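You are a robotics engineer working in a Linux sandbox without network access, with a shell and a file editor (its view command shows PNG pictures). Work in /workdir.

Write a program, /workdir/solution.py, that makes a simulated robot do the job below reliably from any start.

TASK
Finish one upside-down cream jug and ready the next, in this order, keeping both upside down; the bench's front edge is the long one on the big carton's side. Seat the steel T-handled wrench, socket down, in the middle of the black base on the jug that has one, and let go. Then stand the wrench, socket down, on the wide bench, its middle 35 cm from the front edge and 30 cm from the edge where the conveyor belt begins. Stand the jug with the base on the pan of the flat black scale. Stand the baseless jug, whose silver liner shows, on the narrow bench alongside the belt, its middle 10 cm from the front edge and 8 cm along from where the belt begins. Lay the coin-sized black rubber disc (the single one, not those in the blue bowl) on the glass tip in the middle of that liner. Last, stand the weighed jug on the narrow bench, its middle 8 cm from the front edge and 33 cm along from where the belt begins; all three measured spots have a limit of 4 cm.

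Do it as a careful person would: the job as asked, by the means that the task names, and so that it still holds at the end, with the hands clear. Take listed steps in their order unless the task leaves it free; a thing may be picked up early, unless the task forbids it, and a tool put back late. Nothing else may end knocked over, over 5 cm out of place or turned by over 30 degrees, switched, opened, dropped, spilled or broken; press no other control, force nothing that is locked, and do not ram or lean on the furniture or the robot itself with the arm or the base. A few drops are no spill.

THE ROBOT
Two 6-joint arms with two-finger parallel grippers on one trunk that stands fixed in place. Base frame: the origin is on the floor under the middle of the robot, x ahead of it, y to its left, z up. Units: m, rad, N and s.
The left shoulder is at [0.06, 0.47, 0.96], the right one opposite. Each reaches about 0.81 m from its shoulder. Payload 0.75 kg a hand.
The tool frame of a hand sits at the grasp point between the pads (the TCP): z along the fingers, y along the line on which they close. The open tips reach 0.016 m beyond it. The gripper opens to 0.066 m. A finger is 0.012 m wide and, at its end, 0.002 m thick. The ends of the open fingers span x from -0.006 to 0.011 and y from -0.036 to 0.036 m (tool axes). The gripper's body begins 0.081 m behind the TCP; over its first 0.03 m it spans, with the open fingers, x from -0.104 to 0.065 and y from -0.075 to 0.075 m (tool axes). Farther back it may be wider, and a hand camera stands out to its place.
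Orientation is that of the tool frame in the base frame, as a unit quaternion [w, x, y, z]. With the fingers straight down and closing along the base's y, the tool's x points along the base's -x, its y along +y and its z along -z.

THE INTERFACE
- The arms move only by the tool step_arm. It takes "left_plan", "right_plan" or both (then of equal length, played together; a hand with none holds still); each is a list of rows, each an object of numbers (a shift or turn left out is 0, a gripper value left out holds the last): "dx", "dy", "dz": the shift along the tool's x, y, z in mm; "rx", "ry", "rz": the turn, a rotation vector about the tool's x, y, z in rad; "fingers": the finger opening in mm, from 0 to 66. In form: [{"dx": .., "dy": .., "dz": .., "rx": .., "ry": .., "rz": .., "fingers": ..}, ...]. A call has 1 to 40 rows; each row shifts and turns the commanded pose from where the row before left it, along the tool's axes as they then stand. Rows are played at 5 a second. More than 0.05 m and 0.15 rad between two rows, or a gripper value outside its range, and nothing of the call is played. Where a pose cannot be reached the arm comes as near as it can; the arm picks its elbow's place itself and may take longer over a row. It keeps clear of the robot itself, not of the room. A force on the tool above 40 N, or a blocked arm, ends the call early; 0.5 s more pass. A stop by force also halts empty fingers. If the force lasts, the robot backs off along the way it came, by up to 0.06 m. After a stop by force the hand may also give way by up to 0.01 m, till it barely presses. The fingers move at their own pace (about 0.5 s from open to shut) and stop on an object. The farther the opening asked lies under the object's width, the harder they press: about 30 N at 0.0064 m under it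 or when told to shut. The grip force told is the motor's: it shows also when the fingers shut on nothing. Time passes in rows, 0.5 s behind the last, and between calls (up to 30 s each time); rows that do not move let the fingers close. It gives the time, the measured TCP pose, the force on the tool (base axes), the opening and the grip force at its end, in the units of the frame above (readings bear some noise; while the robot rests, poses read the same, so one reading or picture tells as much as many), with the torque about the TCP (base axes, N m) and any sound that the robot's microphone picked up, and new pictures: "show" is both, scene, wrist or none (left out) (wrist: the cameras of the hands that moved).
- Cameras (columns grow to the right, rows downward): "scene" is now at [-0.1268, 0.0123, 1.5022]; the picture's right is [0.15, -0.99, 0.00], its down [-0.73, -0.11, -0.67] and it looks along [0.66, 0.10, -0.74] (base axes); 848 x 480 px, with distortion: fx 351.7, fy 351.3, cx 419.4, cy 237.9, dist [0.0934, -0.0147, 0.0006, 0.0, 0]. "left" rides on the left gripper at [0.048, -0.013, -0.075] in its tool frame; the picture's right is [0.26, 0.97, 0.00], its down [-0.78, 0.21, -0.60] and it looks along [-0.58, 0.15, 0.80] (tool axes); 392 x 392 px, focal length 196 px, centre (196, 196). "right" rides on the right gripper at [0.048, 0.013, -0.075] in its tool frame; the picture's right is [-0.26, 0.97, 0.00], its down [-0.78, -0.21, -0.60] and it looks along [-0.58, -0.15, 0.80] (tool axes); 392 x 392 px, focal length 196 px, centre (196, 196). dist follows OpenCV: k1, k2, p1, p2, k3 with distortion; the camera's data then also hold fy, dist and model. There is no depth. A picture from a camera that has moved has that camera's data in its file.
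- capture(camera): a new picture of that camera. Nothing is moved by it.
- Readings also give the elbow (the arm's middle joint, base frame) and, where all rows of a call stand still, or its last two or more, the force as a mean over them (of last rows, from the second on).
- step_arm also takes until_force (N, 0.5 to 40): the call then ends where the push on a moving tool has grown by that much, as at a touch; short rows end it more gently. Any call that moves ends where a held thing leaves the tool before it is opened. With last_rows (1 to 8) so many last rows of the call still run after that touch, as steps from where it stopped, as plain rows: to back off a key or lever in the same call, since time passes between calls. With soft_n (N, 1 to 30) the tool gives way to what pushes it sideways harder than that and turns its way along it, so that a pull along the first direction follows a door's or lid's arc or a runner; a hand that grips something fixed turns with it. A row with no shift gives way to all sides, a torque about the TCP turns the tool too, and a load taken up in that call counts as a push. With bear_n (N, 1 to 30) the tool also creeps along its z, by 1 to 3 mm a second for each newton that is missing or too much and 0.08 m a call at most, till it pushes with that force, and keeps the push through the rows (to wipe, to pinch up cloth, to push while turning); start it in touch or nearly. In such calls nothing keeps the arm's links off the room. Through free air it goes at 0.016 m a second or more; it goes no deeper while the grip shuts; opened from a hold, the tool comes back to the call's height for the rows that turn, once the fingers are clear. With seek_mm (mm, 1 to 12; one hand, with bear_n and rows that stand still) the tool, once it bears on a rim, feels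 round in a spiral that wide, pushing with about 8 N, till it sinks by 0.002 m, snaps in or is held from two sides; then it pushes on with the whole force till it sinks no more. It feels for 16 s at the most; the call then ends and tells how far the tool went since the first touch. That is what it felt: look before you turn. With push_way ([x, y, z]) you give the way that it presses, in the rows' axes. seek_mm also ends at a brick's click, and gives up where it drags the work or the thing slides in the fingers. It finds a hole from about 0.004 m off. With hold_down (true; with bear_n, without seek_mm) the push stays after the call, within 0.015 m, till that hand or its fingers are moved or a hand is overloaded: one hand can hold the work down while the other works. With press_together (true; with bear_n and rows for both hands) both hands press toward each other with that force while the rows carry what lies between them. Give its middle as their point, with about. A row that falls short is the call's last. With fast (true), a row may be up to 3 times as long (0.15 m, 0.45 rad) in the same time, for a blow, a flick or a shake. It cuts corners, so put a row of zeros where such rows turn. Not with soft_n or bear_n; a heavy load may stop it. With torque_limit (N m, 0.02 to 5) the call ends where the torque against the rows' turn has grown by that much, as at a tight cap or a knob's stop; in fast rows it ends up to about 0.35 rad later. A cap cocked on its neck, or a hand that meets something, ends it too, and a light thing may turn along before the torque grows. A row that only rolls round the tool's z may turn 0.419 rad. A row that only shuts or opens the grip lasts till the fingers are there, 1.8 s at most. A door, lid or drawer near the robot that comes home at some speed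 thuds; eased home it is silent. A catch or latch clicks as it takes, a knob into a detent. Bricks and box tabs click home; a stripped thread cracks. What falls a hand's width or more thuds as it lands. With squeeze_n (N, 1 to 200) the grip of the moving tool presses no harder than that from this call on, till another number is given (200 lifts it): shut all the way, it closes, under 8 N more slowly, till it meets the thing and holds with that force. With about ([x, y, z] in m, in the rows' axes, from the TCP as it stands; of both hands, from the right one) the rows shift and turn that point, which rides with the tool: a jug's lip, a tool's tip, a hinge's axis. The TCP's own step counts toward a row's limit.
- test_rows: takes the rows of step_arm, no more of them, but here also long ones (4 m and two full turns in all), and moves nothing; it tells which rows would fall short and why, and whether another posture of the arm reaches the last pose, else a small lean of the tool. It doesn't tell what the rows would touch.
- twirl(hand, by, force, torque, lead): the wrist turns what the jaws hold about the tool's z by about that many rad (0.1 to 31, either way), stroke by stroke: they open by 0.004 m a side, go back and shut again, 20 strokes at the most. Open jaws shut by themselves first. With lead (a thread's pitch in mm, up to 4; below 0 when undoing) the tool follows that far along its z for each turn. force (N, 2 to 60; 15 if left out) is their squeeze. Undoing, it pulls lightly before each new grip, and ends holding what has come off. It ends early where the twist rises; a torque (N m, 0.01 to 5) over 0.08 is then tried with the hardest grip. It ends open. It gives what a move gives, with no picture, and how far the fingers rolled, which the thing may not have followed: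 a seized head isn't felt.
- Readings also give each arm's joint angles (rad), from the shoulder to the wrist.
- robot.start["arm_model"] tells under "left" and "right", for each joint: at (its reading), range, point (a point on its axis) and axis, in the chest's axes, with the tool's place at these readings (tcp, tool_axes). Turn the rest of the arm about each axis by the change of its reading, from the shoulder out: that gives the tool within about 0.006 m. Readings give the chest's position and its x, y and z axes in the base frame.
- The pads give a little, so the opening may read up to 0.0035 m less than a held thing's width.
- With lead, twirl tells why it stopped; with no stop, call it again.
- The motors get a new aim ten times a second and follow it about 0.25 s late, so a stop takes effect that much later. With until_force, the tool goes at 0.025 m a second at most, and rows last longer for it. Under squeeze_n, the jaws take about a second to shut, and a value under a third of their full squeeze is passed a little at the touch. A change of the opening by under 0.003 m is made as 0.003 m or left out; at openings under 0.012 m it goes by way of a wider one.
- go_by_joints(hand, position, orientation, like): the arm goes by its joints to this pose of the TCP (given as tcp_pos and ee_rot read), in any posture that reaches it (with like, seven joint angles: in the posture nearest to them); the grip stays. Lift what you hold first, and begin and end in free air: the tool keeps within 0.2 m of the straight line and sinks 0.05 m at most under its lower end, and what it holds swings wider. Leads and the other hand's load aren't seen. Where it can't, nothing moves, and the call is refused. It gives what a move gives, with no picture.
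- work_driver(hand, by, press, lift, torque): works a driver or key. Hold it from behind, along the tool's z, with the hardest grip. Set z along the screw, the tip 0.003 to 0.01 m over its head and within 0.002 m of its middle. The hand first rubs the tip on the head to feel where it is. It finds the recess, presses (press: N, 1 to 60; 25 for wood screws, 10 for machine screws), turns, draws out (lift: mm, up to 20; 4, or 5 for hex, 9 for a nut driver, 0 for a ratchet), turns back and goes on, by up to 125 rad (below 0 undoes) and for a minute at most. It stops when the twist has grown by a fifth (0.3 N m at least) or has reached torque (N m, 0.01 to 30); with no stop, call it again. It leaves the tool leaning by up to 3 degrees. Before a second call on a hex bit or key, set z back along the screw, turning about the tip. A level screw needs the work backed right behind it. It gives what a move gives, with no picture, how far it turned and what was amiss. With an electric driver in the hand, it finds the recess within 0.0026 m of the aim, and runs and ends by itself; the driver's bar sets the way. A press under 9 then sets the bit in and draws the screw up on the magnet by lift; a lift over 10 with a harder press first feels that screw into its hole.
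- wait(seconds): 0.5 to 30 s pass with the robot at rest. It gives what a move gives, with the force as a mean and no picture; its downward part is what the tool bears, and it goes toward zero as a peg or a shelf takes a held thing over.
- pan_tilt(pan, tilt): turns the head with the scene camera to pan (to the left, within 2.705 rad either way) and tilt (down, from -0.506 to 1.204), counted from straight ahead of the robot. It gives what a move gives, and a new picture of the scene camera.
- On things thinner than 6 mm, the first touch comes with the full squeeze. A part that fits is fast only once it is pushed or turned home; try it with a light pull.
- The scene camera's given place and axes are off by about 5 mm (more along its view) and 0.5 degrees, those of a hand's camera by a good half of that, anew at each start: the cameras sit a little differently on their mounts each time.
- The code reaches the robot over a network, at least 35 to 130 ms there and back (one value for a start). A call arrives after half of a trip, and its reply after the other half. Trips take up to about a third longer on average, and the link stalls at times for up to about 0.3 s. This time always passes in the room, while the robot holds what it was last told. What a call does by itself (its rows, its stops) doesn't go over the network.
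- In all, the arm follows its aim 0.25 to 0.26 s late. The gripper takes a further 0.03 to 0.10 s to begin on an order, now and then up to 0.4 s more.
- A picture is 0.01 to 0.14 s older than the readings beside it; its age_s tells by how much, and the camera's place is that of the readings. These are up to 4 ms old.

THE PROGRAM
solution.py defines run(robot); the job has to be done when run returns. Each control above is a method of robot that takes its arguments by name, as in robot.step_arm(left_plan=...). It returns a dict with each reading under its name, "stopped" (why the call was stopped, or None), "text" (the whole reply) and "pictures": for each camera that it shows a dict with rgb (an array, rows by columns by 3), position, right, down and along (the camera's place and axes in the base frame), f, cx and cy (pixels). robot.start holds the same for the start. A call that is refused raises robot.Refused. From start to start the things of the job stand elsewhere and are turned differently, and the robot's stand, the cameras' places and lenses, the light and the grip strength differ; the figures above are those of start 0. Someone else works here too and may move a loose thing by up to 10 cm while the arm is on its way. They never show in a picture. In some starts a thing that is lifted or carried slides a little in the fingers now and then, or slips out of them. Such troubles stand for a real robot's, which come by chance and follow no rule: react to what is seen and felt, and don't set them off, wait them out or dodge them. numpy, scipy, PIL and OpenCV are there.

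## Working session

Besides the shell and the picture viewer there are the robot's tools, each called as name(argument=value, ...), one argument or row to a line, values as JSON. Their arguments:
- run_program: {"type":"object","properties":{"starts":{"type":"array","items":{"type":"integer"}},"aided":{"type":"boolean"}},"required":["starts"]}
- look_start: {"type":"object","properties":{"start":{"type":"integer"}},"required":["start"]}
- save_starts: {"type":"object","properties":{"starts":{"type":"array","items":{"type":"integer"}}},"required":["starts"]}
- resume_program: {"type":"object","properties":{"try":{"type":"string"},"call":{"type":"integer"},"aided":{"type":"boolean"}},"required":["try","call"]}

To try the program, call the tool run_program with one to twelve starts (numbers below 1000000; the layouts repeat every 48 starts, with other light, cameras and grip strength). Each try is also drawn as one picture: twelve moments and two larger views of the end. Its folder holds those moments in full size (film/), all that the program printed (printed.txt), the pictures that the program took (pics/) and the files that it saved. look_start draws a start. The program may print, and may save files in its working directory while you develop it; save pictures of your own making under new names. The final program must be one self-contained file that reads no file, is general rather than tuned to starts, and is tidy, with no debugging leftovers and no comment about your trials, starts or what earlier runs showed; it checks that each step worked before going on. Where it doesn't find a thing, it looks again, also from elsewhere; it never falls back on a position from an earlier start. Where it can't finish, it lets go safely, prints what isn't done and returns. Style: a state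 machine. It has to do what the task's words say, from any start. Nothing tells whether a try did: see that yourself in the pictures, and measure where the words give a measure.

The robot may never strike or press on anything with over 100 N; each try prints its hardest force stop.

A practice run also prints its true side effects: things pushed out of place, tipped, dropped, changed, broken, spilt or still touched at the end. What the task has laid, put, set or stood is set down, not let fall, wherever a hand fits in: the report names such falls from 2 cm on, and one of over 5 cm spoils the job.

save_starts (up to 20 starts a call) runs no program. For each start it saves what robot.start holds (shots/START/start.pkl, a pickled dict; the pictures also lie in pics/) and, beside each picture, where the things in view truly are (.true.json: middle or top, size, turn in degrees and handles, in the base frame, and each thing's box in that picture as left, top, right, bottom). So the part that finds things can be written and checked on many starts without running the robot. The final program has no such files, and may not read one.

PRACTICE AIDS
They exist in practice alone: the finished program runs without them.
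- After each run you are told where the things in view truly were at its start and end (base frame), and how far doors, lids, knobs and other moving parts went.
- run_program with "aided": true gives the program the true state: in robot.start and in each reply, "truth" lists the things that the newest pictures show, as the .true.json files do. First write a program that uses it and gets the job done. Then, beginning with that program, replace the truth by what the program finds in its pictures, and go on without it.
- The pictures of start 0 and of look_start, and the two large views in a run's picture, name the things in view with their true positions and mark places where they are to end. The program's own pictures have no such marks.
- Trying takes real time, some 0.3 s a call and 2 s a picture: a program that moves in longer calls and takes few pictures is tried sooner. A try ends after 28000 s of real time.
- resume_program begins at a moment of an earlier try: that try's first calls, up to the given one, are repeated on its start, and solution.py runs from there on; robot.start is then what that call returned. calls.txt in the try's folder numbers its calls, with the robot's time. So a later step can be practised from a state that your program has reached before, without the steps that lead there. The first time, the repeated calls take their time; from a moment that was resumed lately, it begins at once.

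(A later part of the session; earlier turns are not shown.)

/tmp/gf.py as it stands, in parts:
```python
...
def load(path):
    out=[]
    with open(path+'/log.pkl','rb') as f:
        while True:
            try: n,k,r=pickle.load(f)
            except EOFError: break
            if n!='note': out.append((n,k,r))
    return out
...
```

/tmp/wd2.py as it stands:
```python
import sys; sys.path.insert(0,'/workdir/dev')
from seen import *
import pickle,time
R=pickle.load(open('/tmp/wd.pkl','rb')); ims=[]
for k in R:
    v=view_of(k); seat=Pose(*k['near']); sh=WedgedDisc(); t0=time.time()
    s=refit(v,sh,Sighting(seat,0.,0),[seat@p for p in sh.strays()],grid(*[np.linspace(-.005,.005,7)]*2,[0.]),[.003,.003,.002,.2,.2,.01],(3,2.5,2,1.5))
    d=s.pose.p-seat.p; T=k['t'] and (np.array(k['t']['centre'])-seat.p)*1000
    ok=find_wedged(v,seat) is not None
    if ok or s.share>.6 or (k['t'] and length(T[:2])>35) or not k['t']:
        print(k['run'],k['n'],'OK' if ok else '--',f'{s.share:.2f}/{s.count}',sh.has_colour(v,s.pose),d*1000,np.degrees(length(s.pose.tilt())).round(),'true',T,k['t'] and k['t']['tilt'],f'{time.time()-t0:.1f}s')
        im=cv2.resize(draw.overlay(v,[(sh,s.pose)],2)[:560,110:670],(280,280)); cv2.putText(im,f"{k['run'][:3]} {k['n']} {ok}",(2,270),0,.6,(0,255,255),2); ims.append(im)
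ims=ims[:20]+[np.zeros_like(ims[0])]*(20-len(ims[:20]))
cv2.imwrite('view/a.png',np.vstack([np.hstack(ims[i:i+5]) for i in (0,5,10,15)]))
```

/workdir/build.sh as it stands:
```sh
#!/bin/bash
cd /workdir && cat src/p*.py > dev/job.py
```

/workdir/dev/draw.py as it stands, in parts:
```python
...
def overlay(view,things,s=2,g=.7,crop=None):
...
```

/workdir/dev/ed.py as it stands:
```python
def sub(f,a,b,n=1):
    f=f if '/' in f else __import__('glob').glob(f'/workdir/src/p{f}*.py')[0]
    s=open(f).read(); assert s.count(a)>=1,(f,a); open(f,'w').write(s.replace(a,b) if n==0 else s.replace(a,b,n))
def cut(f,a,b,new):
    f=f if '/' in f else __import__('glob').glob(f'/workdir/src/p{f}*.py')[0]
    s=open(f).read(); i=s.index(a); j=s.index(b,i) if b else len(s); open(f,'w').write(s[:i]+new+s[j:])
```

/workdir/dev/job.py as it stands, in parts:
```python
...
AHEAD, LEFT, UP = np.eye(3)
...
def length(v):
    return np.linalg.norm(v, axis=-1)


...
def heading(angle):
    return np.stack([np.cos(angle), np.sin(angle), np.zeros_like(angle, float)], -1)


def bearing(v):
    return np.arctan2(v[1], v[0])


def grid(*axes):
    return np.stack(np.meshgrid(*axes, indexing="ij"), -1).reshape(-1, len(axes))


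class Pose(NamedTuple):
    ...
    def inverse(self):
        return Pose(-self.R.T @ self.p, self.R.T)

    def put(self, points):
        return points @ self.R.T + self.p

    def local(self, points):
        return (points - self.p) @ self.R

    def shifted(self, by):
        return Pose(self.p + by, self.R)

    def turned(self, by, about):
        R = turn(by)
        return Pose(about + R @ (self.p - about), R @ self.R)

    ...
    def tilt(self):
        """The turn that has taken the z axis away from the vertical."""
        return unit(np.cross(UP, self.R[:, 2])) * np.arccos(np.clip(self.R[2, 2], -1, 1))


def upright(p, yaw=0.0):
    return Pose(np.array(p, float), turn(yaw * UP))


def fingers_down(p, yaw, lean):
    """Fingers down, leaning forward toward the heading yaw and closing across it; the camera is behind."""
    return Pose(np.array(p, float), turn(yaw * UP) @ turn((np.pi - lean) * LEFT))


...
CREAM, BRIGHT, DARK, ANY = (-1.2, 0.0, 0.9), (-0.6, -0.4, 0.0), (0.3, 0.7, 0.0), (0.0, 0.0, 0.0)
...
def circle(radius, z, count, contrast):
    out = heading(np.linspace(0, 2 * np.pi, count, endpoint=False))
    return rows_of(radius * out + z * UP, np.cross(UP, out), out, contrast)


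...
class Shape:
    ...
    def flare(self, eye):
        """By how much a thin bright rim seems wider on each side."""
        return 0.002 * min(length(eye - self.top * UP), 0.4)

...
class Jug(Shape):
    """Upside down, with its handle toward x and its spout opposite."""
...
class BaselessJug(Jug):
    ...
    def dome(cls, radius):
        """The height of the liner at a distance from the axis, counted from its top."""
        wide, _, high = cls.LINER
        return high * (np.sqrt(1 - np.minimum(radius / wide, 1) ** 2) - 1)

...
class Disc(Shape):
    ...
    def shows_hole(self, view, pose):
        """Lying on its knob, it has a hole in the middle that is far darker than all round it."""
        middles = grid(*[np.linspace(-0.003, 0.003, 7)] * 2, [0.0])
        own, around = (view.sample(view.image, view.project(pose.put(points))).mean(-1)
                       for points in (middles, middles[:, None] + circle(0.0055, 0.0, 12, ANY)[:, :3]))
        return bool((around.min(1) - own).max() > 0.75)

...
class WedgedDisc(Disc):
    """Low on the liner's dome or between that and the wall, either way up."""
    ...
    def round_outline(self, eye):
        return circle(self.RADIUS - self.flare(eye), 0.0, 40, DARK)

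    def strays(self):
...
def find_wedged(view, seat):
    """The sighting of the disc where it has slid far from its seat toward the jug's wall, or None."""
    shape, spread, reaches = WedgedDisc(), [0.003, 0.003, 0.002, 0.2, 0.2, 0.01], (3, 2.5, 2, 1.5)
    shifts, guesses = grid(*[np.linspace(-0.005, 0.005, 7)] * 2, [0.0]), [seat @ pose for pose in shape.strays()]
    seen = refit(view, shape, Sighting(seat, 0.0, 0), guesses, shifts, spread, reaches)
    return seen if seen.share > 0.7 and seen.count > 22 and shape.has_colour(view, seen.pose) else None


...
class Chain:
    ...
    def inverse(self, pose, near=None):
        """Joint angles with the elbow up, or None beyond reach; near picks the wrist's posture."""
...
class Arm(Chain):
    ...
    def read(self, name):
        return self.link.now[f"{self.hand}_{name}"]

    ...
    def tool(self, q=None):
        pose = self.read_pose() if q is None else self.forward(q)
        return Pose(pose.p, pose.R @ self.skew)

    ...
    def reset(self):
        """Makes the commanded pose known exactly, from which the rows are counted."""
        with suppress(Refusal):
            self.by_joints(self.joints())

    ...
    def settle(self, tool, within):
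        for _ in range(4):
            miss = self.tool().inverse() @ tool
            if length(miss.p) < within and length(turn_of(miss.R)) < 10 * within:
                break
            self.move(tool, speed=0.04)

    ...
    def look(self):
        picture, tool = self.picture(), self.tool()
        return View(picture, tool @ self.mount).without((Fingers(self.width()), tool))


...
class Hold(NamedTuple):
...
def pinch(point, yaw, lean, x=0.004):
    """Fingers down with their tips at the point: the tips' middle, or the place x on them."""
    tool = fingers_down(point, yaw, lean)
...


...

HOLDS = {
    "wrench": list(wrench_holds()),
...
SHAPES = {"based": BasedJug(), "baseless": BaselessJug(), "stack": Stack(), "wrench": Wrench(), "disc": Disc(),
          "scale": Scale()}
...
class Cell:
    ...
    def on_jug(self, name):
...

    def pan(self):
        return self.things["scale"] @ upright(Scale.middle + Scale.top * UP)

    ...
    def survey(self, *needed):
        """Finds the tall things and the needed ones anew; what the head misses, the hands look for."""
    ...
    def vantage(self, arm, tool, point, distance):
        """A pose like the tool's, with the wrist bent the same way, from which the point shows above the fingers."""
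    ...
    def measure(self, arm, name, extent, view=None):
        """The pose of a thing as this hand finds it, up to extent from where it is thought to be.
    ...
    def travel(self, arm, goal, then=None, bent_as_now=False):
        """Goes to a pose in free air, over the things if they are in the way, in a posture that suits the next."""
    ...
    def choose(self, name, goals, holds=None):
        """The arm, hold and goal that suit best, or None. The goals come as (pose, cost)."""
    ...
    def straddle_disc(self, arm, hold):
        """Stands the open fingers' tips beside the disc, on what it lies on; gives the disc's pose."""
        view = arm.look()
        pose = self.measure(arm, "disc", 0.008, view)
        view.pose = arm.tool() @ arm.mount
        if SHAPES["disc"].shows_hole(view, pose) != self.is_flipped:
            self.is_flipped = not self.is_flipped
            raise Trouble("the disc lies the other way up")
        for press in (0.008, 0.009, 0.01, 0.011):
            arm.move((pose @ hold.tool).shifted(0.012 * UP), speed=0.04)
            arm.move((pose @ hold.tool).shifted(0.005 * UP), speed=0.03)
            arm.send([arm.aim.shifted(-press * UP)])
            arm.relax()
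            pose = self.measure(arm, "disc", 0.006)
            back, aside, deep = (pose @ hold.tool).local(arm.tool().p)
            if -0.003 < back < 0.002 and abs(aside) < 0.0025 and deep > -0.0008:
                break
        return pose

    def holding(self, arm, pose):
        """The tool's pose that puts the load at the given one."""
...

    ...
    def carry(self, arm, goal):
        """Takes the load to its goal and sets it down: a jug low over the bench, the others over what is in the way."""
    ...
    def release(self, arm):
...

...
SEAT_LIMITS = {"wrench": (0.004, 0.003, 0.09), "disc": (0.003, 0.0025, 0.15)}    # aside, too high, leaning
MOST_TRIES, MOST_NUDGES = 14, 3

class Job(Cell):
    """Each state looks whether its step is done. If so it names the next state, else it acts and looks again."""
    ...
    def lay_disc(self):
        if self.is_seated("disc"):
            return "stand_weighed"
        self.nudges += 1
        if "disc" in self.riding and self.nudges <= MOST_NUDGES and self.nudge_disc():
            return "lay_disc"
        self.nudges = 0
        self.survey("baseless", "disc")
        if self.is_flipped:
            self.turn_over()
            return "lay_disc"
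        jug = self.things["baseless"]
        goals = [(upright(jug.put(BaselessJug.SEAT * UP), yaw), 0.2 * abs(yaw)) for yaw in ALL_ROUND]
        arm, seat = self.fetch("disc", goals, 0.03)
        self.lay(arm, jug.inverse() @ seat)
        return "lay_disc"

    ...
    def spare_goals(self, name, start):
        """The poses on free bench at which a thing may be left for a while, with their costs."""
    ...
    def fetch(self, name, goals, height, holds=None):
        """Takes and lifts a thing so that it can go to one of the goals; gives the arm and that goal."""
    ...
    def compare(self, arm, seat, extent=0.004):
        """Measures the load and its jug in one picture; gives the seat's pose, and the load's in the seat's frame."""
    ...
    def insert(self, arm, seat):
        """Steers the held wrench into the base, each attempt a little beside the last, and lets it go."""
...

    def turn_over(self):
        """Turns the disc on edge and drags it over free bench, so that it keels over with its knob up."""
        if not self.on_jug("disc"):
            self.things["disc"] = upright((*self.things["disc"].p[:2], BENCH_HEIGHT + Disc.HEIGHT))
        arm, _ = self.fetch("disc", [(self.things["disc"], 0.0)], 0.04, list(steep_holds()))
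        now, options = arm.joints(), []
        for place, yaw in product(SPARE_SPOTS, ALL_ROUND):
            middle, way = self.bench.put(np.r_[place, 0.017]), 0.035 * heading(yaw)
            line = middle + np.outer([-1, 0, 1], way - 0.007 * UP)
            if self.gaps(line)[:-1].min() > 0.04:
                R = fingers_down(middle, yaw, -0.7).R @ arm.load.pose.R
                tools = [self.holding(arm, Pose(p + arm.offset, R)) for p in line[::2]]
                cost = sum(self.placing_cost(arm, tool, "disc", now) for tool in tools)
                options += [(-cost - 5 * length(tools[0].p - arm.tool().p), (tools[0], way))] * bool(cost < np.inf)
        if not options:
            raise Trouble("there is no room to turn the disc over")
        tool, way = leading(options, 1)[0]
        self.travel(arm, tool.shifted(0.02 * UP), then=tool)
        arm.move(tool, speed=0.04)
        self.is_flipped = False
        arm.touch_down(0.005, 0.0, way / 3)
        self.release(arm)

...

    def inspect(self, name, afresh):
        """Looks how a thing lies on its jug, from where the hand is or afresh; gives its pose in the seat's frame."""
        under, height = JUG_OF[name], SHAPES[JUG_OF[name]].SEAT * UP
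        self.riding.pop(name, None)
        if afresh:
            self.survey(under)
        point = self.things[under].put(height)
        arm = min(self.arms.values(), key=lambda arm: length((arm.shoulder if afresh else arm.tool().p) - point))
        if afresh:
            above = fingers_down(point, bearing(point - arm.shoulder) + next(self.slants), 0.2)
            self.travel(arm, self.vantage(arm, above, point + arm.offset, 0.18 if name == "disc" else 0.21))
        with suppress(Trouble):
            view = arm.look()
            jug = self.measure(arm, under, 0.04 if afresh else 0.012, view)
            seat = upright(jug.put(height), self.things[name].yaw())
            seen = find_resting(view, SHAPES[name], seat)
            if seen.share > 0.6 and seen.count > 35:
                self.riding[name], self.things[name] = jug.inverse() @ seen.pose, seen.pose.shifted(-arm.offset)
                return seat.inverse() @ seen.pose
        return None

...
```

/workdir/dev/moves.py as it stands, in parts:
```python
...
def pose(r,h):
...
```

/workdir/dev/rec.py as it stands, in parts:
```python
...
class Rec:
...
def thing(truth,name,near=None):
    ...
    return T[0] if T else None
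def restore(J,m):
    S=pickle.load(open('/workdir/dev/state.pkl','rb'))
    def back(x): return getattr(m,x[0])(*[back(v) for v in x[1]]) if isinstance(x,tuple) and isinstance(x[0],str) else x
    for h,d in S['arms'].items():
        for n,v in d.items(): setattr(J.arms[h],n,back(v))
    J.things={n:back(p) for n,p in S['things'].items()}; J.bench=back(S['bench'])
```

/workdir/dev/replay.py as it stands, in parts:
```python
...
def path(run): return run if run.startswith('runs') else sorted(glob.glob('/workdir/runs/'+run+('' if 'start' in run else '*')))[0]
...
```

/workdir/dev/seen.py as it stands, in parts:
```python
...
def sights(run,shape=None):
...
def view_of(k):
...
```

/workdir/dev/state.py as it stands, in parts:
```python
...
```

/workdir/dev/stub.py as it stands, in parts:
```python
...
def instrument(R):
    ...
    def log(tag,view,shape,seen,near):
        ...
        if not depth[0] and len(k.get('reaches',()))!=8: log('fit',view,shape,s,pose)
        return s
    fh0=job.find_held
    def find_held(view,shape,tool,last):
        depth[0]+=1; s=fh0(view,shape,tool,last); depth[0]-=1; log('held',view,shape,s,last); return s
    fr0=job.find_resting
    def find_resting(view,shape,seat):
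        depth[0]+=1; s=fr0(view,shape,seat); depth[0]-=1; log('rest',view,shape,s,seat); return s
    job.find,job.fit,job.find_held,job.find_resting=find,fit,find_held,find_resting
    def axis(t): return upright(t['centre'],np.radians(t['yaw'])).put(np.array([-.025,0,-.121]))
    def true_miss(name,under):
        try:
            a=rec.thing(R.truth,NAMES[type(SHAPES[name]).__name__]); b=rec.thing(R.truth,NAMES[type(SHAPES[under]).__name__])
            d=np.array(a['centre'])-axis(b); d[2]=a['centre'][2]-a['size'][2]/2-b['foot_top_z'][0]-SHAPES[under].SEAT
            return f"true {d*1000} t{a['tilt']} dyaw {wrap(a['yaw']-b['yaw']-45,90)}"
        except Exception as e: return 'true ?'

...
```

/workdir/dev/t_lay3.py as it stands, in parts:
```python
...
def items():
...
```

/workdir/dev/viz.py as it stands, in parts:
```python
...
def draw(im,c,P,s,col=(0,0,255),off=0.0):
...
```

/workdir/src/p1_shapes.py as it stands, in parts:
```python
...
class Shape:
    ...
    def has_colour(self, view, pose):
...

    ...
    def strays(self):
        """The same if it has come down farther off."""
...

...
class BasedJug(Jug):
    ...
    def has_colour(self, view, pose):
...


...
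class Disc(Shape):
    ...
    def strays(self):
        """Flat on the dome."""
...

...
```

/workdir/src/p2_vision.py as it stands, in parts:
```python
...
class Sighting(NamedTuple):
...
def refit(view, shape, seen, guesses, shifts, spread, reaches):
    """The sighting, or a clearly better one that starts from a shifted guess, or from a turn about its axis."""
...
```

View /workdir/view/a.png

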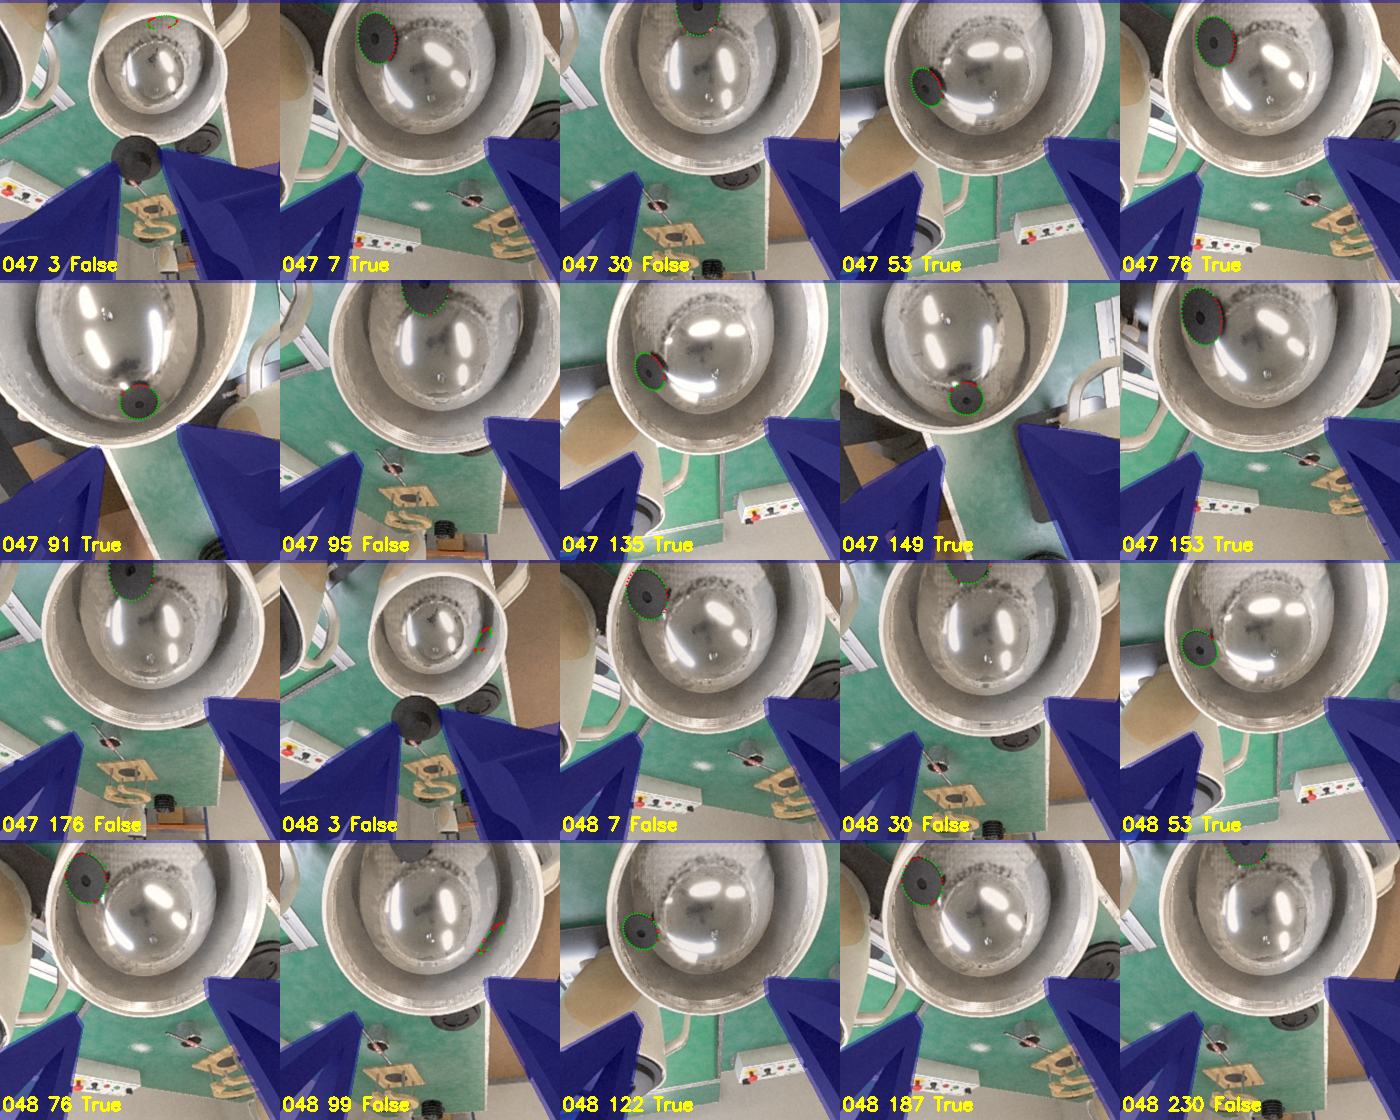

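```bash
cd /workdir && cat > /tmp/e6.py <<'E'
from ed import *
sub('1','''        return circle(self.RADIUS - self.flare(eye), 0.0, 40, DARK)
''','''        rim = circle(self.RADIUS - self.flare(eye), 0.0, 40, DARK)
        rim[rim[:, 6] < -0.7, 9:] = ANY    # there it borders on its mirror image
        return rim
''')
sub('2','seen.share > 0.7 and seen.count > 22 and','seen.share > 0.68 and seen.count > 22 and')
sub('4','''HOLDS = {''','''def gap_holds():
    """On the disc beside the liner, with x pointing outward: closing along the wall, and leaning clear of its rim."""
    for yaw, lean in ((np.pi, -0.1), (np.pi, -0.2), (np.pi, -0.3), (0.0, 0.35), (0.0, 0.5)):
        yield Hold(pinch(np.zeros(3), yaw, lean), 0.04, (0.015, 0.031), 10 * abs(lean + 0.25) * (lean < 0), 4.0, 0.0)


HOLDS = {''')
sub('5','''        if SHAPES["disc"].shows_hole(view, pose) != self.is_flipped:''','''        if not self.is_wedged() and SHAPES["disc"].shows_hole(view, pose) != self.is_flipped:''')
sub('5','''    def pan(self):''','''    def is_wedged(self):
        return "disc" in self.riding and length(self.riding["disc"].p[:2]) > WedgedDisc.NEAREST

    def pan(self):''')
sub('6','''        self.nudges += 1
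        if "disc" in self.riding and''','''        if self.on_jug("disc") and ("disc" not in self.riding or self.is_wedged()) and self.fish_out():
            return "lay_disc"
        self.nudges += 1
        if "disc" in self.riding and''')
sub('6','''    def turn_over(self):''','''    def fish_out(self):
        """Looks for the disc beside the liner, and takes it from there to free bench; tells whether it was there."""
        self.riding.pop("disc", None)
        arm = self.peer_into("baseless", 0.02, 0.25)
        view = arm.look()
        jug = self.measure(arm, "baseless", 0.04, view)
        seen = find_wedged(view, upright(jug.put(BaselessJug.SEAT * UP)))
        if seen:
            lying = jug.local(seen.pose.p)
            radius = min(length(lying[:2]) + 0.001, 0.056)
            floor = BaselessJug.SEAT + BaselessJug.dome(np.hypot(radius - 0.005, Disc.RADIUS))
            self.riding["disc"] = upright(radius * heading(bearing(lying)) + floor * UP, bearing(lying))
            self.things["disc"] = self.things["baseless"] @ self.riding["disc"]
            self.carry(*self.fetch("disc", self.spare_goals("disc", self.things["disc"]), 0.06, list(gap_holds())))
        return bool(seen)

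    def turn_over(self):''')
sub('6','''        point = self.things[under].put(height)
        arm = min(self.arms.values(), key=lambda arm: length((arm.shoulder if afresh else arm.tool().p) - point))
        if afresh:
            above = fingers_down(point, bearing(point - arm.shoulder) + next(self.slants), 0.2)
            self.travel(arm, self.vantage(arm, above, point + arm.offset, 0.18 if name == "disc" else 0.21))
        with''','''            arm = self.peer_into(under, 0.0, 0.18 if name == "disc" else 0.21)
        else:
            arm = min(self.arms.values(), key=lambda arm: length(arm.tool().p - self.things[under].put(height)))
        with''')
sub('6','''    def inspect(self, name, afresh):''','''    def peer_into(self, name, short, distance):
        """Brings the nearer hand's camera over a jug, aimed a little short of its seat; gives that arm."""
        point = self.things[name].put(SHAPES[name].SEAT * UP)
        arm = min(self.arms.values(), key=lambda arm: length(arm.shoulder - point))
        yaw = bearing(point - arm.shoulder) + next(self.slants)
        aim = point - short * heading(yaw) + arm.offset
        self.travel(arm, self.vantage(arm, fingers_down(point, yaw, 0.2), aim, distance))
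        return arm

    def inspect(self, name, afresh):''')
sub('6','MOST_TRIES, MOST_NUDGES = 14, 3','MOST_TRIES, MOST_NUDGES = 18, 3')
E
PYTHONPATH=dev python3 /tmp/e6.py && ./build.sh && sed -n '/    def inspect/,/return None/p' src/p6_job.py && ./py /tmp/wd2.py | awk '{print $1,$2,$3,$4,$5}' | column -c 200
cat > /tmp/gh.py <<'E'
import sys,pickle; sys.path.insert(0,'/workdir/dev')
from job import *; import job, rec
np.set_printoptions(linewidth=200,suppress=True,precision=2)
L=rec.load('/workdir/runs/058_start153')
class F: start=L[0][2]
J=Job(F); rec.restore(J,job)
J.things['scale']=upright((0.55,-0.2,0.72))
for dx,dy in ((0,0),(0.05,0.0),(0.0,0.05),(0.05,0.05)):
  out=[]
  K=copy(J); K.things={k:v.shifted(np.array([dx,dy,0])) for k,v in J.things.items()}; K.bench=J.bench.shifted(np.array([dx,dy,0]))
  for az in np.radians(np.arange(0,360,30)):
    jug=K.things['baseless']; r=0.054
    K.things['disc']=upright(jug.p+r*heading(az)+(BaselessJug.SEAT+BaselessJug.dome(np.hypot(r-.005,.0145)))*UP,az)
    c=K.choose('disc',K.spare_goals('disc',K.things['disc']),list(gap_holds()))
    out.append(f'{np.degrees(az):.0f}:'+('-' if not c else f'{c[0].hand[0]}{c[1].tool.R[0,2]:.2f}{"o" if c[1].tool.R[0,0]>0 else "i"}'))
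  print(dx,dy,' '.join(out))
E
time ./py /tmp/gh.py
```

```text
    def inspect(self, name, afresh):
        """Looks how a thing lies on its jug, from where the hand is or afresh; gives its pose in the seat's frame."""
        under, height = JUG_OF[name], SHAPES[JUG_OF[name]].SEAT * UP
        self.riding.pop(name, None)
        if afresh:
            self.survey(under)
            arm = self.peer_into(under, 0.0, 0.18 if name == "disc" else 0.21)
        else:
            arm = min(self.arms.values(), key=lambda arm: length(arm.tool().p - self.things[under].put(height)))
        with suppress(Trouble):
            view = arm.look()
            jug = self.measure(arm, under, 0.04 if afresh else 0.012, view)
            seat = upright(jug.put(height), self.things[name].yaw())
            seen = find_resting(view, SHAPES[name], seat)
            if seen.share > 0.6 and seen.count > 35:
                self.riding[name], self.things[name] = jug.inverse() @ seen.pose, seen.pose.shifted(-arm.offset)
                return seat.inverse() @ seen.pose
        return None
0 0 0:r0.30o 30:r0.30o 60:r0.34i 90:r0.34i 120:r0.34i 150:r0.34i 180:r0.10o 210:r0.10o 240:r0.10o 270:r0.10o 300:r0.10o 330:r0.30o
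0.05 0.0 0:r0.48i 30:r0.48i 60:r0.48i 90:r0.48i 120:r0.48i 150:- 180:- 210:- 240:- 270:- 300:- 330:-
0.0 0.05 0:l0.30o 30:l0.30o 60:l0.10o 90:l0.10o 120:l0.10o 150:l0.10o 180:- 210:- 240:l0.30o 270:l0.30o 300:l0.30o 330:l0.30o
0.05 0.05 0:l0.48i 30:- 60:- 90:- 120:- 150:- 180:- 210:- 240:- 270:l0.48i 300:l0.48i 330:l0.48ibash: column: command not found

real	0m8.538s
user	0m8.581s
sys	0m0.051s
```

```bash
cd /workdir && cat > /tmp/e7.py <<'E'
from ed import *
sub('4','''def gap_holds():
    """On the disc beside the liner, with x pointing outward: closing along the wall, and leaning clear of its rim."""
    for yaw, lean in ((np.pi, -0.1), (np.pi, -0.2), (np.pi, -0.3), (0.0, 0.35), (0.0, 0.5)):
        yield Hold(pinch(np.zeros(3), yaw, lean), 0.04, (0.015, 0.031), 10 * abs(lean + 0.25) * (lean < 0), 4.0, 0.0)
''','''def gap_holds(lying):
    """On the disc beside the liner, at a pose in the jug's frame: closing along the wall, and clear of its rim."""
    corners = grid([-0.014, 0.0155], [-0.036, 0.036], [-0.019])    # of the fingers, level with that rim
    for yaw, lean, roll in grid([0.0, np.pi], np.linspace(-0.3, 0.5, 9), [0.0, -0.12, 0.12, -0.24, 0.24]):
        tool = pinch(np.zeros(3), yaw, lean).turned(roll * AHEAD, np.zeros(3))
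        room = Jug.BORE - length((lying @ tool).put(corners)[:, :2]).max()
        if room > -0.003:
            yield Hold(tool, 0.039, (0.015, 0.031), 500 * max(0.006 - room, 0) + 12 * abs(roll), 4.0, 0.0)
''')
sub('6','''            self.riding["disc"] = upright(radius * heading(bearing(lying)) + floor * UP, bearing(lying))
            self.things["disc"] = self.things["baseless"] @ self.riding["disc"]
            self.carry(*self.fetch("disc", self.spare_goals("disc", self.things["disc"]), 0.06, list(gap_holds())))
''','''            lying = upright(radius * heading(bearing(lying)) + floor * UP, bearing(lying))
            self.riding["disc"], self.things["disc"] = lying, self.things["baseless"] @ lying
            self.carry(*self.fetch("disc", self.spare_goals("disc", self.things["disc"]), 0.05, list(gap_holds(lying))))
''')
E
PYTHONPATH=dev python3 /tmp/e7.py && ./build.sh && cat > /tmp/gh.py <<'E'
import sys,pickle; sys.path.insert(0,'/workdir/dev')
from job import *; import job, rec
np.set_printoptions(linewidth=200,suppress=True,precision=2)
L=rec.load('/workdir/runs/058_start153')
class F: start=L[0][2]
J=Job(F); rec.restore(J,job)
J.things['scale']=upright((0.55,-0.2,0.72))
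for r in (0.051,0.056):
 for dx,dy in ((0,-0.05),(0,0),(0.0,0.05),(0.05,-0.05),(0.05,0.0),(0.05,0.05)):
  out=[]
  K=copy(J); K.things={k:v.shifted(np.array([dx,dy,0])) for k,v in J.things.items()}; K.bench=J.bench.shifted(np.array([dx,dy,0]))
  for az in np.radians(np.arange(0,360,30)):
    jug=K.things['baseless']
    K.things['disc']=upright(jug.p+r*heading(az)+(BaselessJug.SEAT+BaselessJug.dome(np.hypot(r-.005,.0145)))*UP,az)
    c=K.choose('disc',K.spare_goals('disc',K.things['disc']),list(gap_holds(jug.inverse()@K.things['disc'])))
    out.append(f'{np.degrees(az):.0f}:'+('-' if not c else f'{c[0].hand[0]}{c[1].tool.R[0,2]:.1f}/{c[1].tool.R[1,2]:.1f}'))
  print(r,dx,dy,' '.join(out))
E
time ./py /tmp/gh.py; ./py /tmp/wd2.py | awk '{printf "%s %s %s %s %s; ", $1,$2,$3,$4,$5}'
```

```text
0.051 0 -0.05 0:r0.3/-0.0 30:r0.3/-0.0 60:r0.3/0.0 90:r0.3/0.0 120:r0.3/-0.0 150:r0.2/-0.0 180:r0.1/-0.0 210:r0.1/-0.0 240:r0.1/-0.0 270:r0.1/-0.0 300:r0.2/-0.0 330:r0.3/-0.0
0.051 0 0 0:r0.3/-0.0 30:r0.3/-0.0 60:r0.4/0.0 90:r0.3/0.0 120:r0.3/-0.1 150:r0.2/-0.1 180:r-0.0/0.0 210:r-0.0/0.0 240:r-0.0/0.0 270:r0.1/-0.0 300:r0.2/0.1 330:r0.3/0.1
0.051 0.0 0.05 0:l0.3/-0.0 30:l0.3/-0.1 60:l0.2/-0.1 90:l-0.0/0.0 120:l-0.0/0.0 150:l-0.0/0.0 180:l0.1/0.1 210:l0.2/0.1 240:l0.3/0.1 270:l0.3/-0.0 300:l0.3/-0.0 330:l0.3/-0.0
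0.051 0.05 -0.05 0:r0.3/-0.0 30:r0.3/0.0 60:r0.3/0.0 90:r0.3/0.0 120:r0.3/-0.1 150:r0.2/-0.1 180:r-0.0/0.0 210:r0.1/-0.0 240:r0.1/-0.0 270:r0.1/-0.0 300:r0.2/0.1 330:r0.3/0.1
0.051 0.05 0.0 0:r0.3/0.2 30:r0.4/0.0 60:r0.4/0.0 90:r0.3/-0.2 120:r0.3/-0.2 150:r0.3/-0.2 180:r-0.0/-0.1 210:r-0.1/0.0 240:r-0.1/0.0 270:r-0.1/0.0 300:r0.3/0.2 330:r0.3/0.2
0.051 0.05 0.05 0:l0.3/-0.1 30:l0.3/-0.2 60:l0.2/-0.2 90:l-0.1/0.0 120:l-0.1/0.0 150:l-0.1/0.0 180:l-0.0/0.2 210:l0.3/0.2 240:l0.3/0.2 270:l0.3/0.2 300:l0.5/0.0 330:l0.3/-0.1
0.056 0 -0.05 0:r0.3/-0.0 30:r0.3/-0.0 60:r0.3/-0.0 90:r0.3/-0.0 120:r0.3/-0.0 150:r0.3/-0.0 180:r0.2/-0.0 210:r0.2/-0.0 240:r0.2/-0.0 270:r0.3/-0.0 300:r0.3/-0.0 330:r0.3/-0.0
0.056 0 0 0:r0.3/-0.0 30:r0.3/-0.0 60:r0.3/-0.0 90:r0.3/-0.0 120:r0.3/-0.1 150:r0.3/-0.1 180:r0.2/-0.1 210:r0.1/-0.0 240:r0.1/-0.0 270:r0.1/-0.0 300:r0.3/0.1 330:r0.3/0.1
0.056 0.0 0.05 0:l0.3/-0.0 30:l0.3/-0.1 60:l0.3/-0.1 90:l-0.0/0.0 120:l-0.0/0.0 150:l-0.0/0.0 180:l0.2/0.1 210:l0.3/0.1 240:l0.3/0.1 270:l0.3/-0.0 300:l0.3/-0.0 330:l0.3/-0.0
0.056 0.05 -0.05 0:r0.3/-0.0 30:r0.3/-0.0 60:r0.3/-0.0 90:r0.3/-0.0 120:r0.3/-0.1 150:r0.3/-0.1 180:r0.1/-0.0 210:r0.1/-0.0 240:r0.1/-0.0 270:r0.1/-0.0 300:r0.3/0.1 330:r0.3/-0.0
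0.056 0.05 0.0 0:r0.3/0.1 30:r0.4/0.0 60:r0.4/0.0 90:r0.3/-0.2 120:r0.3/-0.2 150:r0.3/-0.2 180:r0.2/-0.2 210:r-0.0/0.0 240:r-0.0/0.0 270:r-0.0/0.0 300:r0.3/0.2 330:r0.3/0.1
0.056 0.05 0.05 0:l0.3/-0.1 30:l0.3/-0.1 60:l0.3/-0.2 90:l0.2/-0.2 120:l-0.0/0.0 150:- 180:l0.2/0.2 210:l0.3/0.2 240:l0.3/0.2 270:l0.3/0.2 300:l0.3/0.1 330:l0.3/-0.1
047_start56 3 -- 0.65/22 False; 047_start56 7 OK 0.95/38 True; 047_start56 30 -- 0.86/19 True; 047_start56 53 OK 0.90/36 True; 047_start56 76 OK 0.97/39 True; 047_start56 91 OK 0.93/37 True; 047_start56 95 -- 0.85/17 True; 047_start56 135 OK 0.90/36 True; 047_start56 149 OK 0.93/37 True; 047_start56 153 OK 0.93/37 True; 047_start56 176 -- 0.88/21 True; 048_start56 3 -- 0.56/19 False; 048_start56 7 OK 0.82/33 True; 048_start56 30 -- 0.89/17 False; 048_start56 53 OK 1.00/40 True; 048_start56 76 OK 0.82/33 True; 048_start56 99 -- 0.59/20 True; 048_start56 122 OK 0.93/37 True; 048_start56 187 OK 0.80/32 True; 048_start56 230 -- 0.94/17 True; 048_start56 264 OK 0.97/39 True; 042_start108 258 OK 0.90/28 True; 042_start108 262 OK 0.97/28 True; 042_start108 285 -- 0.95/21 True; 042_start108 308 OK 0.97/39 True; 042_start108 331 -- 0.91/21 True; 042_start108 354 -- 0.91/20 True; 042_start108 377 OK 0.97/39 True; 042_start108 400 -- 0.90/19 True; 042_start108 423 -- 0.96/22 True; 042_start108 446 OK 0.97/39 True; 042_start108 469 -- 0.86/18 True; 042_start108 492 -- 1.00/22 True; 054_start165 247 -- 0.56/19 False; 054_start165 251 -- 0.47/16 False; 054_start165 307 -- 0.62/13 True; 054_start165 330 -- 0.50/17 True; 054_start165 353 -- 0.47/16 False; 049_start111 250 -- 0.68/27 False; 049_start116 279 -- 0.78/31 False; 049_start123 256 -- 0.72/29 False; 049_start123 273 -- 0.67/22 False; 049_start97 289 -- 0.80/32 False; 049_start97 312 -- 0.72/29 False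; 054_start144 202 -- 0.65/26 False; 054_start166 207 -- 0.68/27 False; 054_start166 213 -- 0.68/23 False; 054_start166 258 -- 0.62/21 False; 054_start169 201 -- 0.75/30 False; 054_start170 201 -- 0.68/27 False; real	0m31.728s
user	0m31.504s
sys	0m0.052s
```

```bash
cd /workdir && sed -i 's/seen.share > 0.68 and seen.count > 22/seen.share > 0.72 and seen.count > 22/' src/p2_vision.py && ./build.sh && cp dev/state.pkl dev/state153.pkl && sed -i "s#def restore(J,m):#def restore(J,m,f='state'):#; s#open('/workdir/dev/state.pkl','rb')#open(f'/workdir/dev/{f}.pkl','rb')#" dev/rec.py && python3 - <<'E'
p='/workdir/dev/stub.py'; s=open(p).read()
s=s.replace("    job.find,job.fit,job.find_held","""    fw0=job.find_wedged
    def find_wedged(view,seat):
        depth[0]+=1; s=fw0(view,seat); depth[0]-=1; log('wedged',view,WedgedDisc(),s,seat); return s
    job.find_wedged=find_wedged
    job.find,job.fit,job.find_held""")
open(p,'w').write(s)
E
cat > dev/exp_drop.py <<'E'
import sys; sys.path.insert(0,'/workdir/dev')
import numpy as np, rec, job, stub, traceback
from job import *
DROPS=[(235,0.052),(150,0.056)]
def run(robot):
    sys.stdout=open('out.txt','w',buffering=1)
    import shutil; shutil.copy('/workdir/dev/job.py','job.py')
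    R=rec.Rec(robot); stub.instrument(R); J=Job(R); rec.restore(J,job,'state153')
    for a in J.arms.values(): a.reset()
    J.weighed=True; J.stand_weighed=lambda:'done'; J.look_over=lambda:'done'; job.MOST_TRIES=9; J.give_up=lambda:None
    J.prepare=lambda:'lay_disc'
    N=[0]; hole=job.Disc.shows_hole
    job.Disc.shows_hole=lambda s,v,p: hole(s,v,p) and N[0]>0
    def lay(arm,seat):
        az,r=DROPS[N[0]]; N[0]+=1
        jug=J.things['baseless'].shifted(arm.offset); tool=J.holding(arm,jug@seat)
        J.travel(arm,tool.shifted(0.06*UP),then=tool); J.compare(arm,seat,0.04)
        jug=J.things['baseless'].shifted(arm.offset)
        arm.settle(J.holding(arm,(jug@seat).shifted(r*heading(np.radians(az))+0.03*UP)),0.003)
        J.release(arm)
    J.lay=lay
    ld=J.lay_disc
    def lay_disc():
        if N[0]>=len(DROPS) and not J.on_jug('disc'):
            J.survey('baseless'); print('END',rec.thing(R.truth,'rubber tip guard')); return 'done'
        return ld()
    J.lay_disc=lay_disc
    try: J.run()
    except Exception: traceback.print_exc(file=sys.stdout)
    sys.stdout=sys.__stdout__
    print(''.join(l for l in open('out.txt') if l[0] not in ' #')[-700:])
E
cp dev/exp_drop.py solution.py; (./py dev/state.py runs/054_start165 246 > /tmp/st165.txt 2>&1 && cp dev/state.pkl dev/state165.pkl) > /dev/null 2>&1 &
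```

```text
(no output)
```

resume_program(
  try="054_start153",
  call=170,
  aided=true,
)

```text
start 153: the program ran to its end; ended at 656 s after 135 calls; force stops 0; side effects: tip guard tipped; picture: runs/059_start153/film.png
truly, at the start (base frame, m): socket wrench middle [0.388, -0.288, 0.756], turned -136.0 degrees; jug base middle [0.378, -0.122, 0.96], turned 78.0 degrees; end bench top [0.73, 0.8, 0.72], turned -90.0 degrees; based vacuum jug middle [0.383, -0.098, 0.841], turned 78.0 degrees; baseless vacuum jug middle [0.499, 0.135, 0.841], turned -14.0 degrees; rubber tip guard middle [0.38, -0.21, 0.724], turned -90.0 degrees; glass tip of the liner top [0.475, 0.141, 0.943], turned -134.0 degrees; jug base middle [0.459, -0.45, 0.896], turned -52.0 degrees; jug base middle [0.461, -0.45, 0.878], turned 80.0 degrees; jug base middle [0.46, -0.45, 0.86], turned -171.0 degrees; jug lid middle [0.379, -0.119, 0.729], turned to 0.0 degrees (shut 0.0, open 70.0); jug base middle [0.459, -0.45, 0.842], turned 35.0 degrees; jug base middle [0.461, -0.45, 0.824], turned 156.0 degrees
truly, at the end (base frame, m): socket wrench middle [0.644, 0.362, 0.756], turned -81.0 degrees; jug base middle [0.555, -0.18, 0.978], turned 77.0 degrees; end bench top [0.73, 0.8, 0.72], turned -90.0 degrees; based vacuum jug middle [0.561, -0.156, 0.859], turned 77.0 degrees; baseless vacuum jug middle [0.415, -0.038, 0.841], turned -28.0 degrees; rubber tip guard middle [0.369, -0.282, 0.724], turned -38.0 degrees; glass tip of the liner top [0.393, -0.026, 0.943], turned -148.0 degrees; kitchen scale middle [0.55, -0.2, 0.729], turned 0.0 degrees; jug base middle [0.46, -0.45, 0.806], turned 62.0 degrees; jug base middle [0.46, -0.45, 0.788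], turned -36.0 degrees; jug base middle [0.461, -0.45, 0.824], turned 156.0 degrees; jug base middle [0.459, -0.45, 0.77], turned 9.0 degrees; jug base middle [0.459, -0.45, 0.842], turned 35.0 degrees; jug base middle [0.46, -0.45, 0.752], turned 172.0 degrees; jug base middle [0.46, -0.45, 0.86], turned -171.0 degrees; jug base middle [0.46, -0.45, 0.734], turned -157.0 degrees
truly, parts that move: jug lid turns from 0 (shut) to 70 (open) degrees: 0 at the start, 0 to 0 on the way, 0 at the end; jug lid turns from 0 (shut) to 70 (open) degrees: 0 at the start, 0 to 0 on the way, 0 at the end; jug lid turns from 0 (shut) to 70 (open) degrees: 0 at the start, 0 to 0 on the way, 0 at the end; kitchen scale tare button slides from 0 (shut) to 2 (open) mm: -0 at the start, -0 to -0 on the way, -0 at the end
Trouble while laying the disc on the glass tip: no hand can take the disc where it has to go.
Trouble while laying the disc on the glass tip: the disc is not to be found.
Trouble while laying the disc on the glass tip: the disc is not to be found.
Not done: laying the disc on the glass tip; standing the weighed jug on the narrow bench; making sure that all still stands.
```

```bash
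cd /workdir && cat /tmp/st165.txt; grep -v ' S \|by_joints\|inch\|compare\|find H Disc\|held H' runs/059_start153/out.txt | sed 's/socket w.*baseless \[/jug [/' | cut -c1-170 | head -90
```

```text
[ 0.002  0.001  0.003 -0.001  0.001  0.002] [ 0.    -0.009  0.001 -0.005 -0.003  0.001]
#2 lay_disc t=405.1 jug [416. -40. 841.] y-31 t0 z0.72; rubber t [ 371. -209.  724.] y-76 t180 z0.72
  #2-2 is_seated False true [ -23.6 -181.9 -223. ] t180 dyaw 0.0 cpu 0.0
  #4-4 choose right z [0.21, 0.21, -0.96] p [ 383.  -211.9  737.6] q [ 38.4  30.5 119.9   2.4  11.6 -10.4] dyaw 14 q [52.2 29.4 68.6  0.6 64.  -8.5] cpu 0.4
  #9-15 straddle_disc [-0.2  1.2  0.4] cpu 0.2
  #4-16 take w 23.8 off [-10.8   8.9   8.1] skew [-0.9  2.6  0.6] held-nominal [-0.4 -0.2  1.5] cpu 0.4
  #17-18 check_load w 23.8 rubber t [ 369. -209.  753.] y-75 t174 z0.747 cpu 0.1
  #20-20 check_load w 23.8 rubber t [ 389.  -25. 1004.] y-62 t178 z0.999 cpu 0.7
  #20 find H BaselessJug 0.95/160 [386.9 -23.3 724. ] yaw -29.0 tilt [0.2 0.8] d [ 2.1 -2.7 -4.2]
#25 lay_disc t=451.4 jug [416. -40. 841.] y-31 t0 z0.72; rubber t [360. -74. 927.] y-55 t174 z0.921
  #26 find H BaselessJug 0.75/115 [389.3 -26.5 723. ] yaw -29.0 tilt [-0.6  0.3] d [-0.6  0.  -1. ]
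  #26 rest H Disc 0.58/21 [387.1 -22.6 951.4] yaw 14.8 tilt [-7.1 26.7] d [-2.4  1.8  5.2]
  #30 find H BaselessJug 0.93/157 [389.5 -23.5 723.9] yaw -29.1 tilt [0.3 0.3] d [ 0.4 -0.2  0.8]
  #30 rest H Disc 0.45/32 [396.3 -20.6 952.1] yaw 12.3 tilt [-24.3   7.3] d [5.3 5.2 5.2]
  #25-30 is_seated False true [-34.6 -46.9 -20. ] t174 dyaw 21.0 cpu 2.5
  #32 find H BaselessJug 0.79/142 [404.2 -29.4 722.4] yaw -32.2 tilt [-0.5 -1.7] d [ 5.8 -2.4 -1.5]
  #32 wedged H WedgedDisc NONE near [392.8 -26.1 945.4] 
  #40-40 choose None cpu 0.0
  #40-40 choose None cpu 0.0
Trouble while laying the disc on the glass tip: no hand can take the disc where it has to go.
#40 let_go t=487.1 
#43 lay_disc t=492.2 jug [416. -40. 841.] y-31 t0 z0.72; rubber t [360. -74. 927.] y-55 t174 z0.921
  #43-43 is_seated False true [-34.6 -46.9 -20. ] t174 dyaw 21.0 cpu 0.0
Trouble while laying the disc on the glass tip: the disc is not to be found.
#58 let_go t=522.7 
#61 lay_disc t=527.5 jug [416. -40. 841.] y-31 t0 z0.72; rubber t [360. -74. 927.] y-55 t174 z0.921
  #62 find H BaselessJug NONE near [396.1 -26.8 715.9] 
  #66 find H BaselessJug 0.86/144 [383.5  -9.3 724.9] yaw -28.8 tilt [2.5 1.3] d [-4.1  6.1  2.2]
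  #66 rest H Disc 0.41/27 [405.3 -27.4 950.7] yaw -26.5 tilt [25.2  2.2] d [14.7 -4.9  4.5]
  #61-66 is_seated False true [-34.6 -46.9 -20. ] t174 dyaw 21.0 cpu 2.1
  #68 find H BaselessJug 0.90/146 [399.8 -27.4 724.5] yaw -29.6 tilt [-0.6 -1.3] d [ 3.5 -1.6  1.4]
  #68 wedged H WedgedDisc NONE near [390.8 -23.3 947.3] 
Trouble while laying the disc on the glass tip: the disc is not to be found.
#83 let_go t=572.8 
#86 lay_disc t=577.6 jug [416. -40. 841.] y-31 t0 z0.72; rubber t [360. -74. 927.] y-55 t174 z0.921
  #87 find H BaselessJug NONE near [396.2 -26.9 715.9] 
  #91 find H BaselessJug 0.83/151 [398.8 -25.2 724.4] yaw -32.3 tilt [-0.3 -1. ] d [ 3.9 -0.7  0. ]
  #91 rest H Disc 0.50/34 [397.6 -21.  952.1] yaw -25.5 tilt [-24.5 -10.7] d [4.2 3.4 4.6]
  #86-91 is_seated False true [-34.6 -46.9 -20. ] t174 dyaw 21.0 cpu 3.5
  #93 find H BaselessJug 0.85/126 [382.4 -10.1 725.6] yaw -32.3 tilt [1.6 1. ] d [-6.6  6.5  1.2]
  #93 wedged H WedgedDisc 0.74/25 [356.6 -68.7 939.5] yaw -124.8 tilt [-46.3  34.2] d [-31.1 -46.4  -8.9]
  #93-93 choose right z [-0.06, -0.08, -1.0] p [370.8 -72.2 938.3] q [51.9 35.7 60.4  0.2 88.8 -4.1] dyaw 15 q [ 31.9  33.  111.6  -4.1  39.6 -35.8] cpu 0.1
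  #95 find H BaselessJug 0.83/148 [397.9 -21.8 724.9] yaw -29.1 tilt [ 0.3 -1.2] d [ 4.1 -2.1  0.4]
  #97 find H BaselessJug 0.83/133 [388.  -20.3 720.8] yaw -29.1 tilt [0.6 1.1] d [ 1.8  0.6 -2.9]
  #99 find H BaselessJug 0.71/92 [388.4 -24.  722.1] yaw -29.1 tilt [-0.3  0.8] d [-0.9  0.   1.3]
  #104 find H BaselessJug 0.74/77 [394.4 -17.5 718.8] yaw -29.1 tilt [-0.   0.4] d [ 4.4  5.4 -3.2]
  #109 find H BaselessJug 0.68/81 [389.5 -23.1 721.5] yaw -29.1 tilt [-0.2  0.4] d [-4.7 -5.   2.7]
  #114 find H BaselessJug 0.72/84 [389.3 -24.  721.8] yaw -29.1 tilt [-0.2  0.6] d [ 0.3 -0.8  0.3]
  #119 find H BaselessJug 0.70/84 [389.3 -23.3 721.9] yaw -29.1 tilt [0.1 0.1] d [-1.7 -0.5  0.1]
  #98-119 straddle_disc [-2.  -0.5  0.4] cpu 0.7
  #93-120 take w 24.6 off [-9.1  6.6  1.9] skew [-0.2  1.8  0.2] held-nominal [ 2.  -0.   1.8] cpu 1.2
  #121-122 check_load w 24.6 rubber t [363. -76. 980.] y-51 t158 z0.969 cpu 0.8
  #123-124 check_load w 24.6 rubber t [ 373. -284.  761.] y-39 t157 z0.749 cpu 0.8
  #125-126 check_load w 24.6 rubber t [ 374. -281.  742.] y-39 t157 z0.731 cpu 0.8
  #127-131 touch_down True lag [-3.  -1.1  2.3] F [-9.4, -5.9, 15.7] cpu 0.0
Not done: laying the disc on the glass tip; standing the weighed jug on the narrow bench; making sure that all still stands.
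```

```bash
cd /workdir && cat > /tmp/w3.py <<'E'
import sys; sys.path.insert(0,'/workdir/dev')
from seen import *
ims=[]
for k in sights(sys.argv[1],['WedgedDisc']):
    v=view_of(k); seat=Pose(*k['near']); sh=WedgedDisc()
    s=refit(v,sh,Sighting(seat,0.,0),[seat@p for p in sh.strays()],grid(*[np.linspace(-.005,.005,7)]*2,[0.]),[.003,.003,.002,.2,.2,.01],(3,2.5,2,1.5))
    print(k['n'],f'{s.share:.2f}/{s.count}',sh.has_colour(v,s.pose),(s.pose.p-seat.p)*1000,np.degrees(length(s.pose.tilt())),'eye',(v.pose.p-seat.p)*1000,np.degrees(np.arccos(-v.pose.R[2,2])))
    ims.append(cv2.resize(draw.overlay(v,[(sh,s.pose)],2)[:560,110:670],(450,450)))
ims=ims[:6]+[np.zeros_like(ims[0])]*(-len(ims[:6])%3)
cv2.imwrite('view/a.png',np.vstack([np.hstack(ims[i:i+3]) for i in range(0,len(ims),3)]))
E
./py /tmp/w3.py 059_start153
```

```text
32 0.71/24 True [-35.2 -46.4  -8. ] 57.487368217725134 eye [ -41.9 -162.6  208. ] 63.21496583895421
68 0.71/24 True [-61.8  -0.1  -7.9] 64.75843950990335 eye [ -90.1 -116.4  220.2] 56.580923276656904
93 0.74/25 True [-32.1 -47.8  -7.9] 57.543152000640276 eye [-141.8  -86.9  205.8] 58.97548391906294
```

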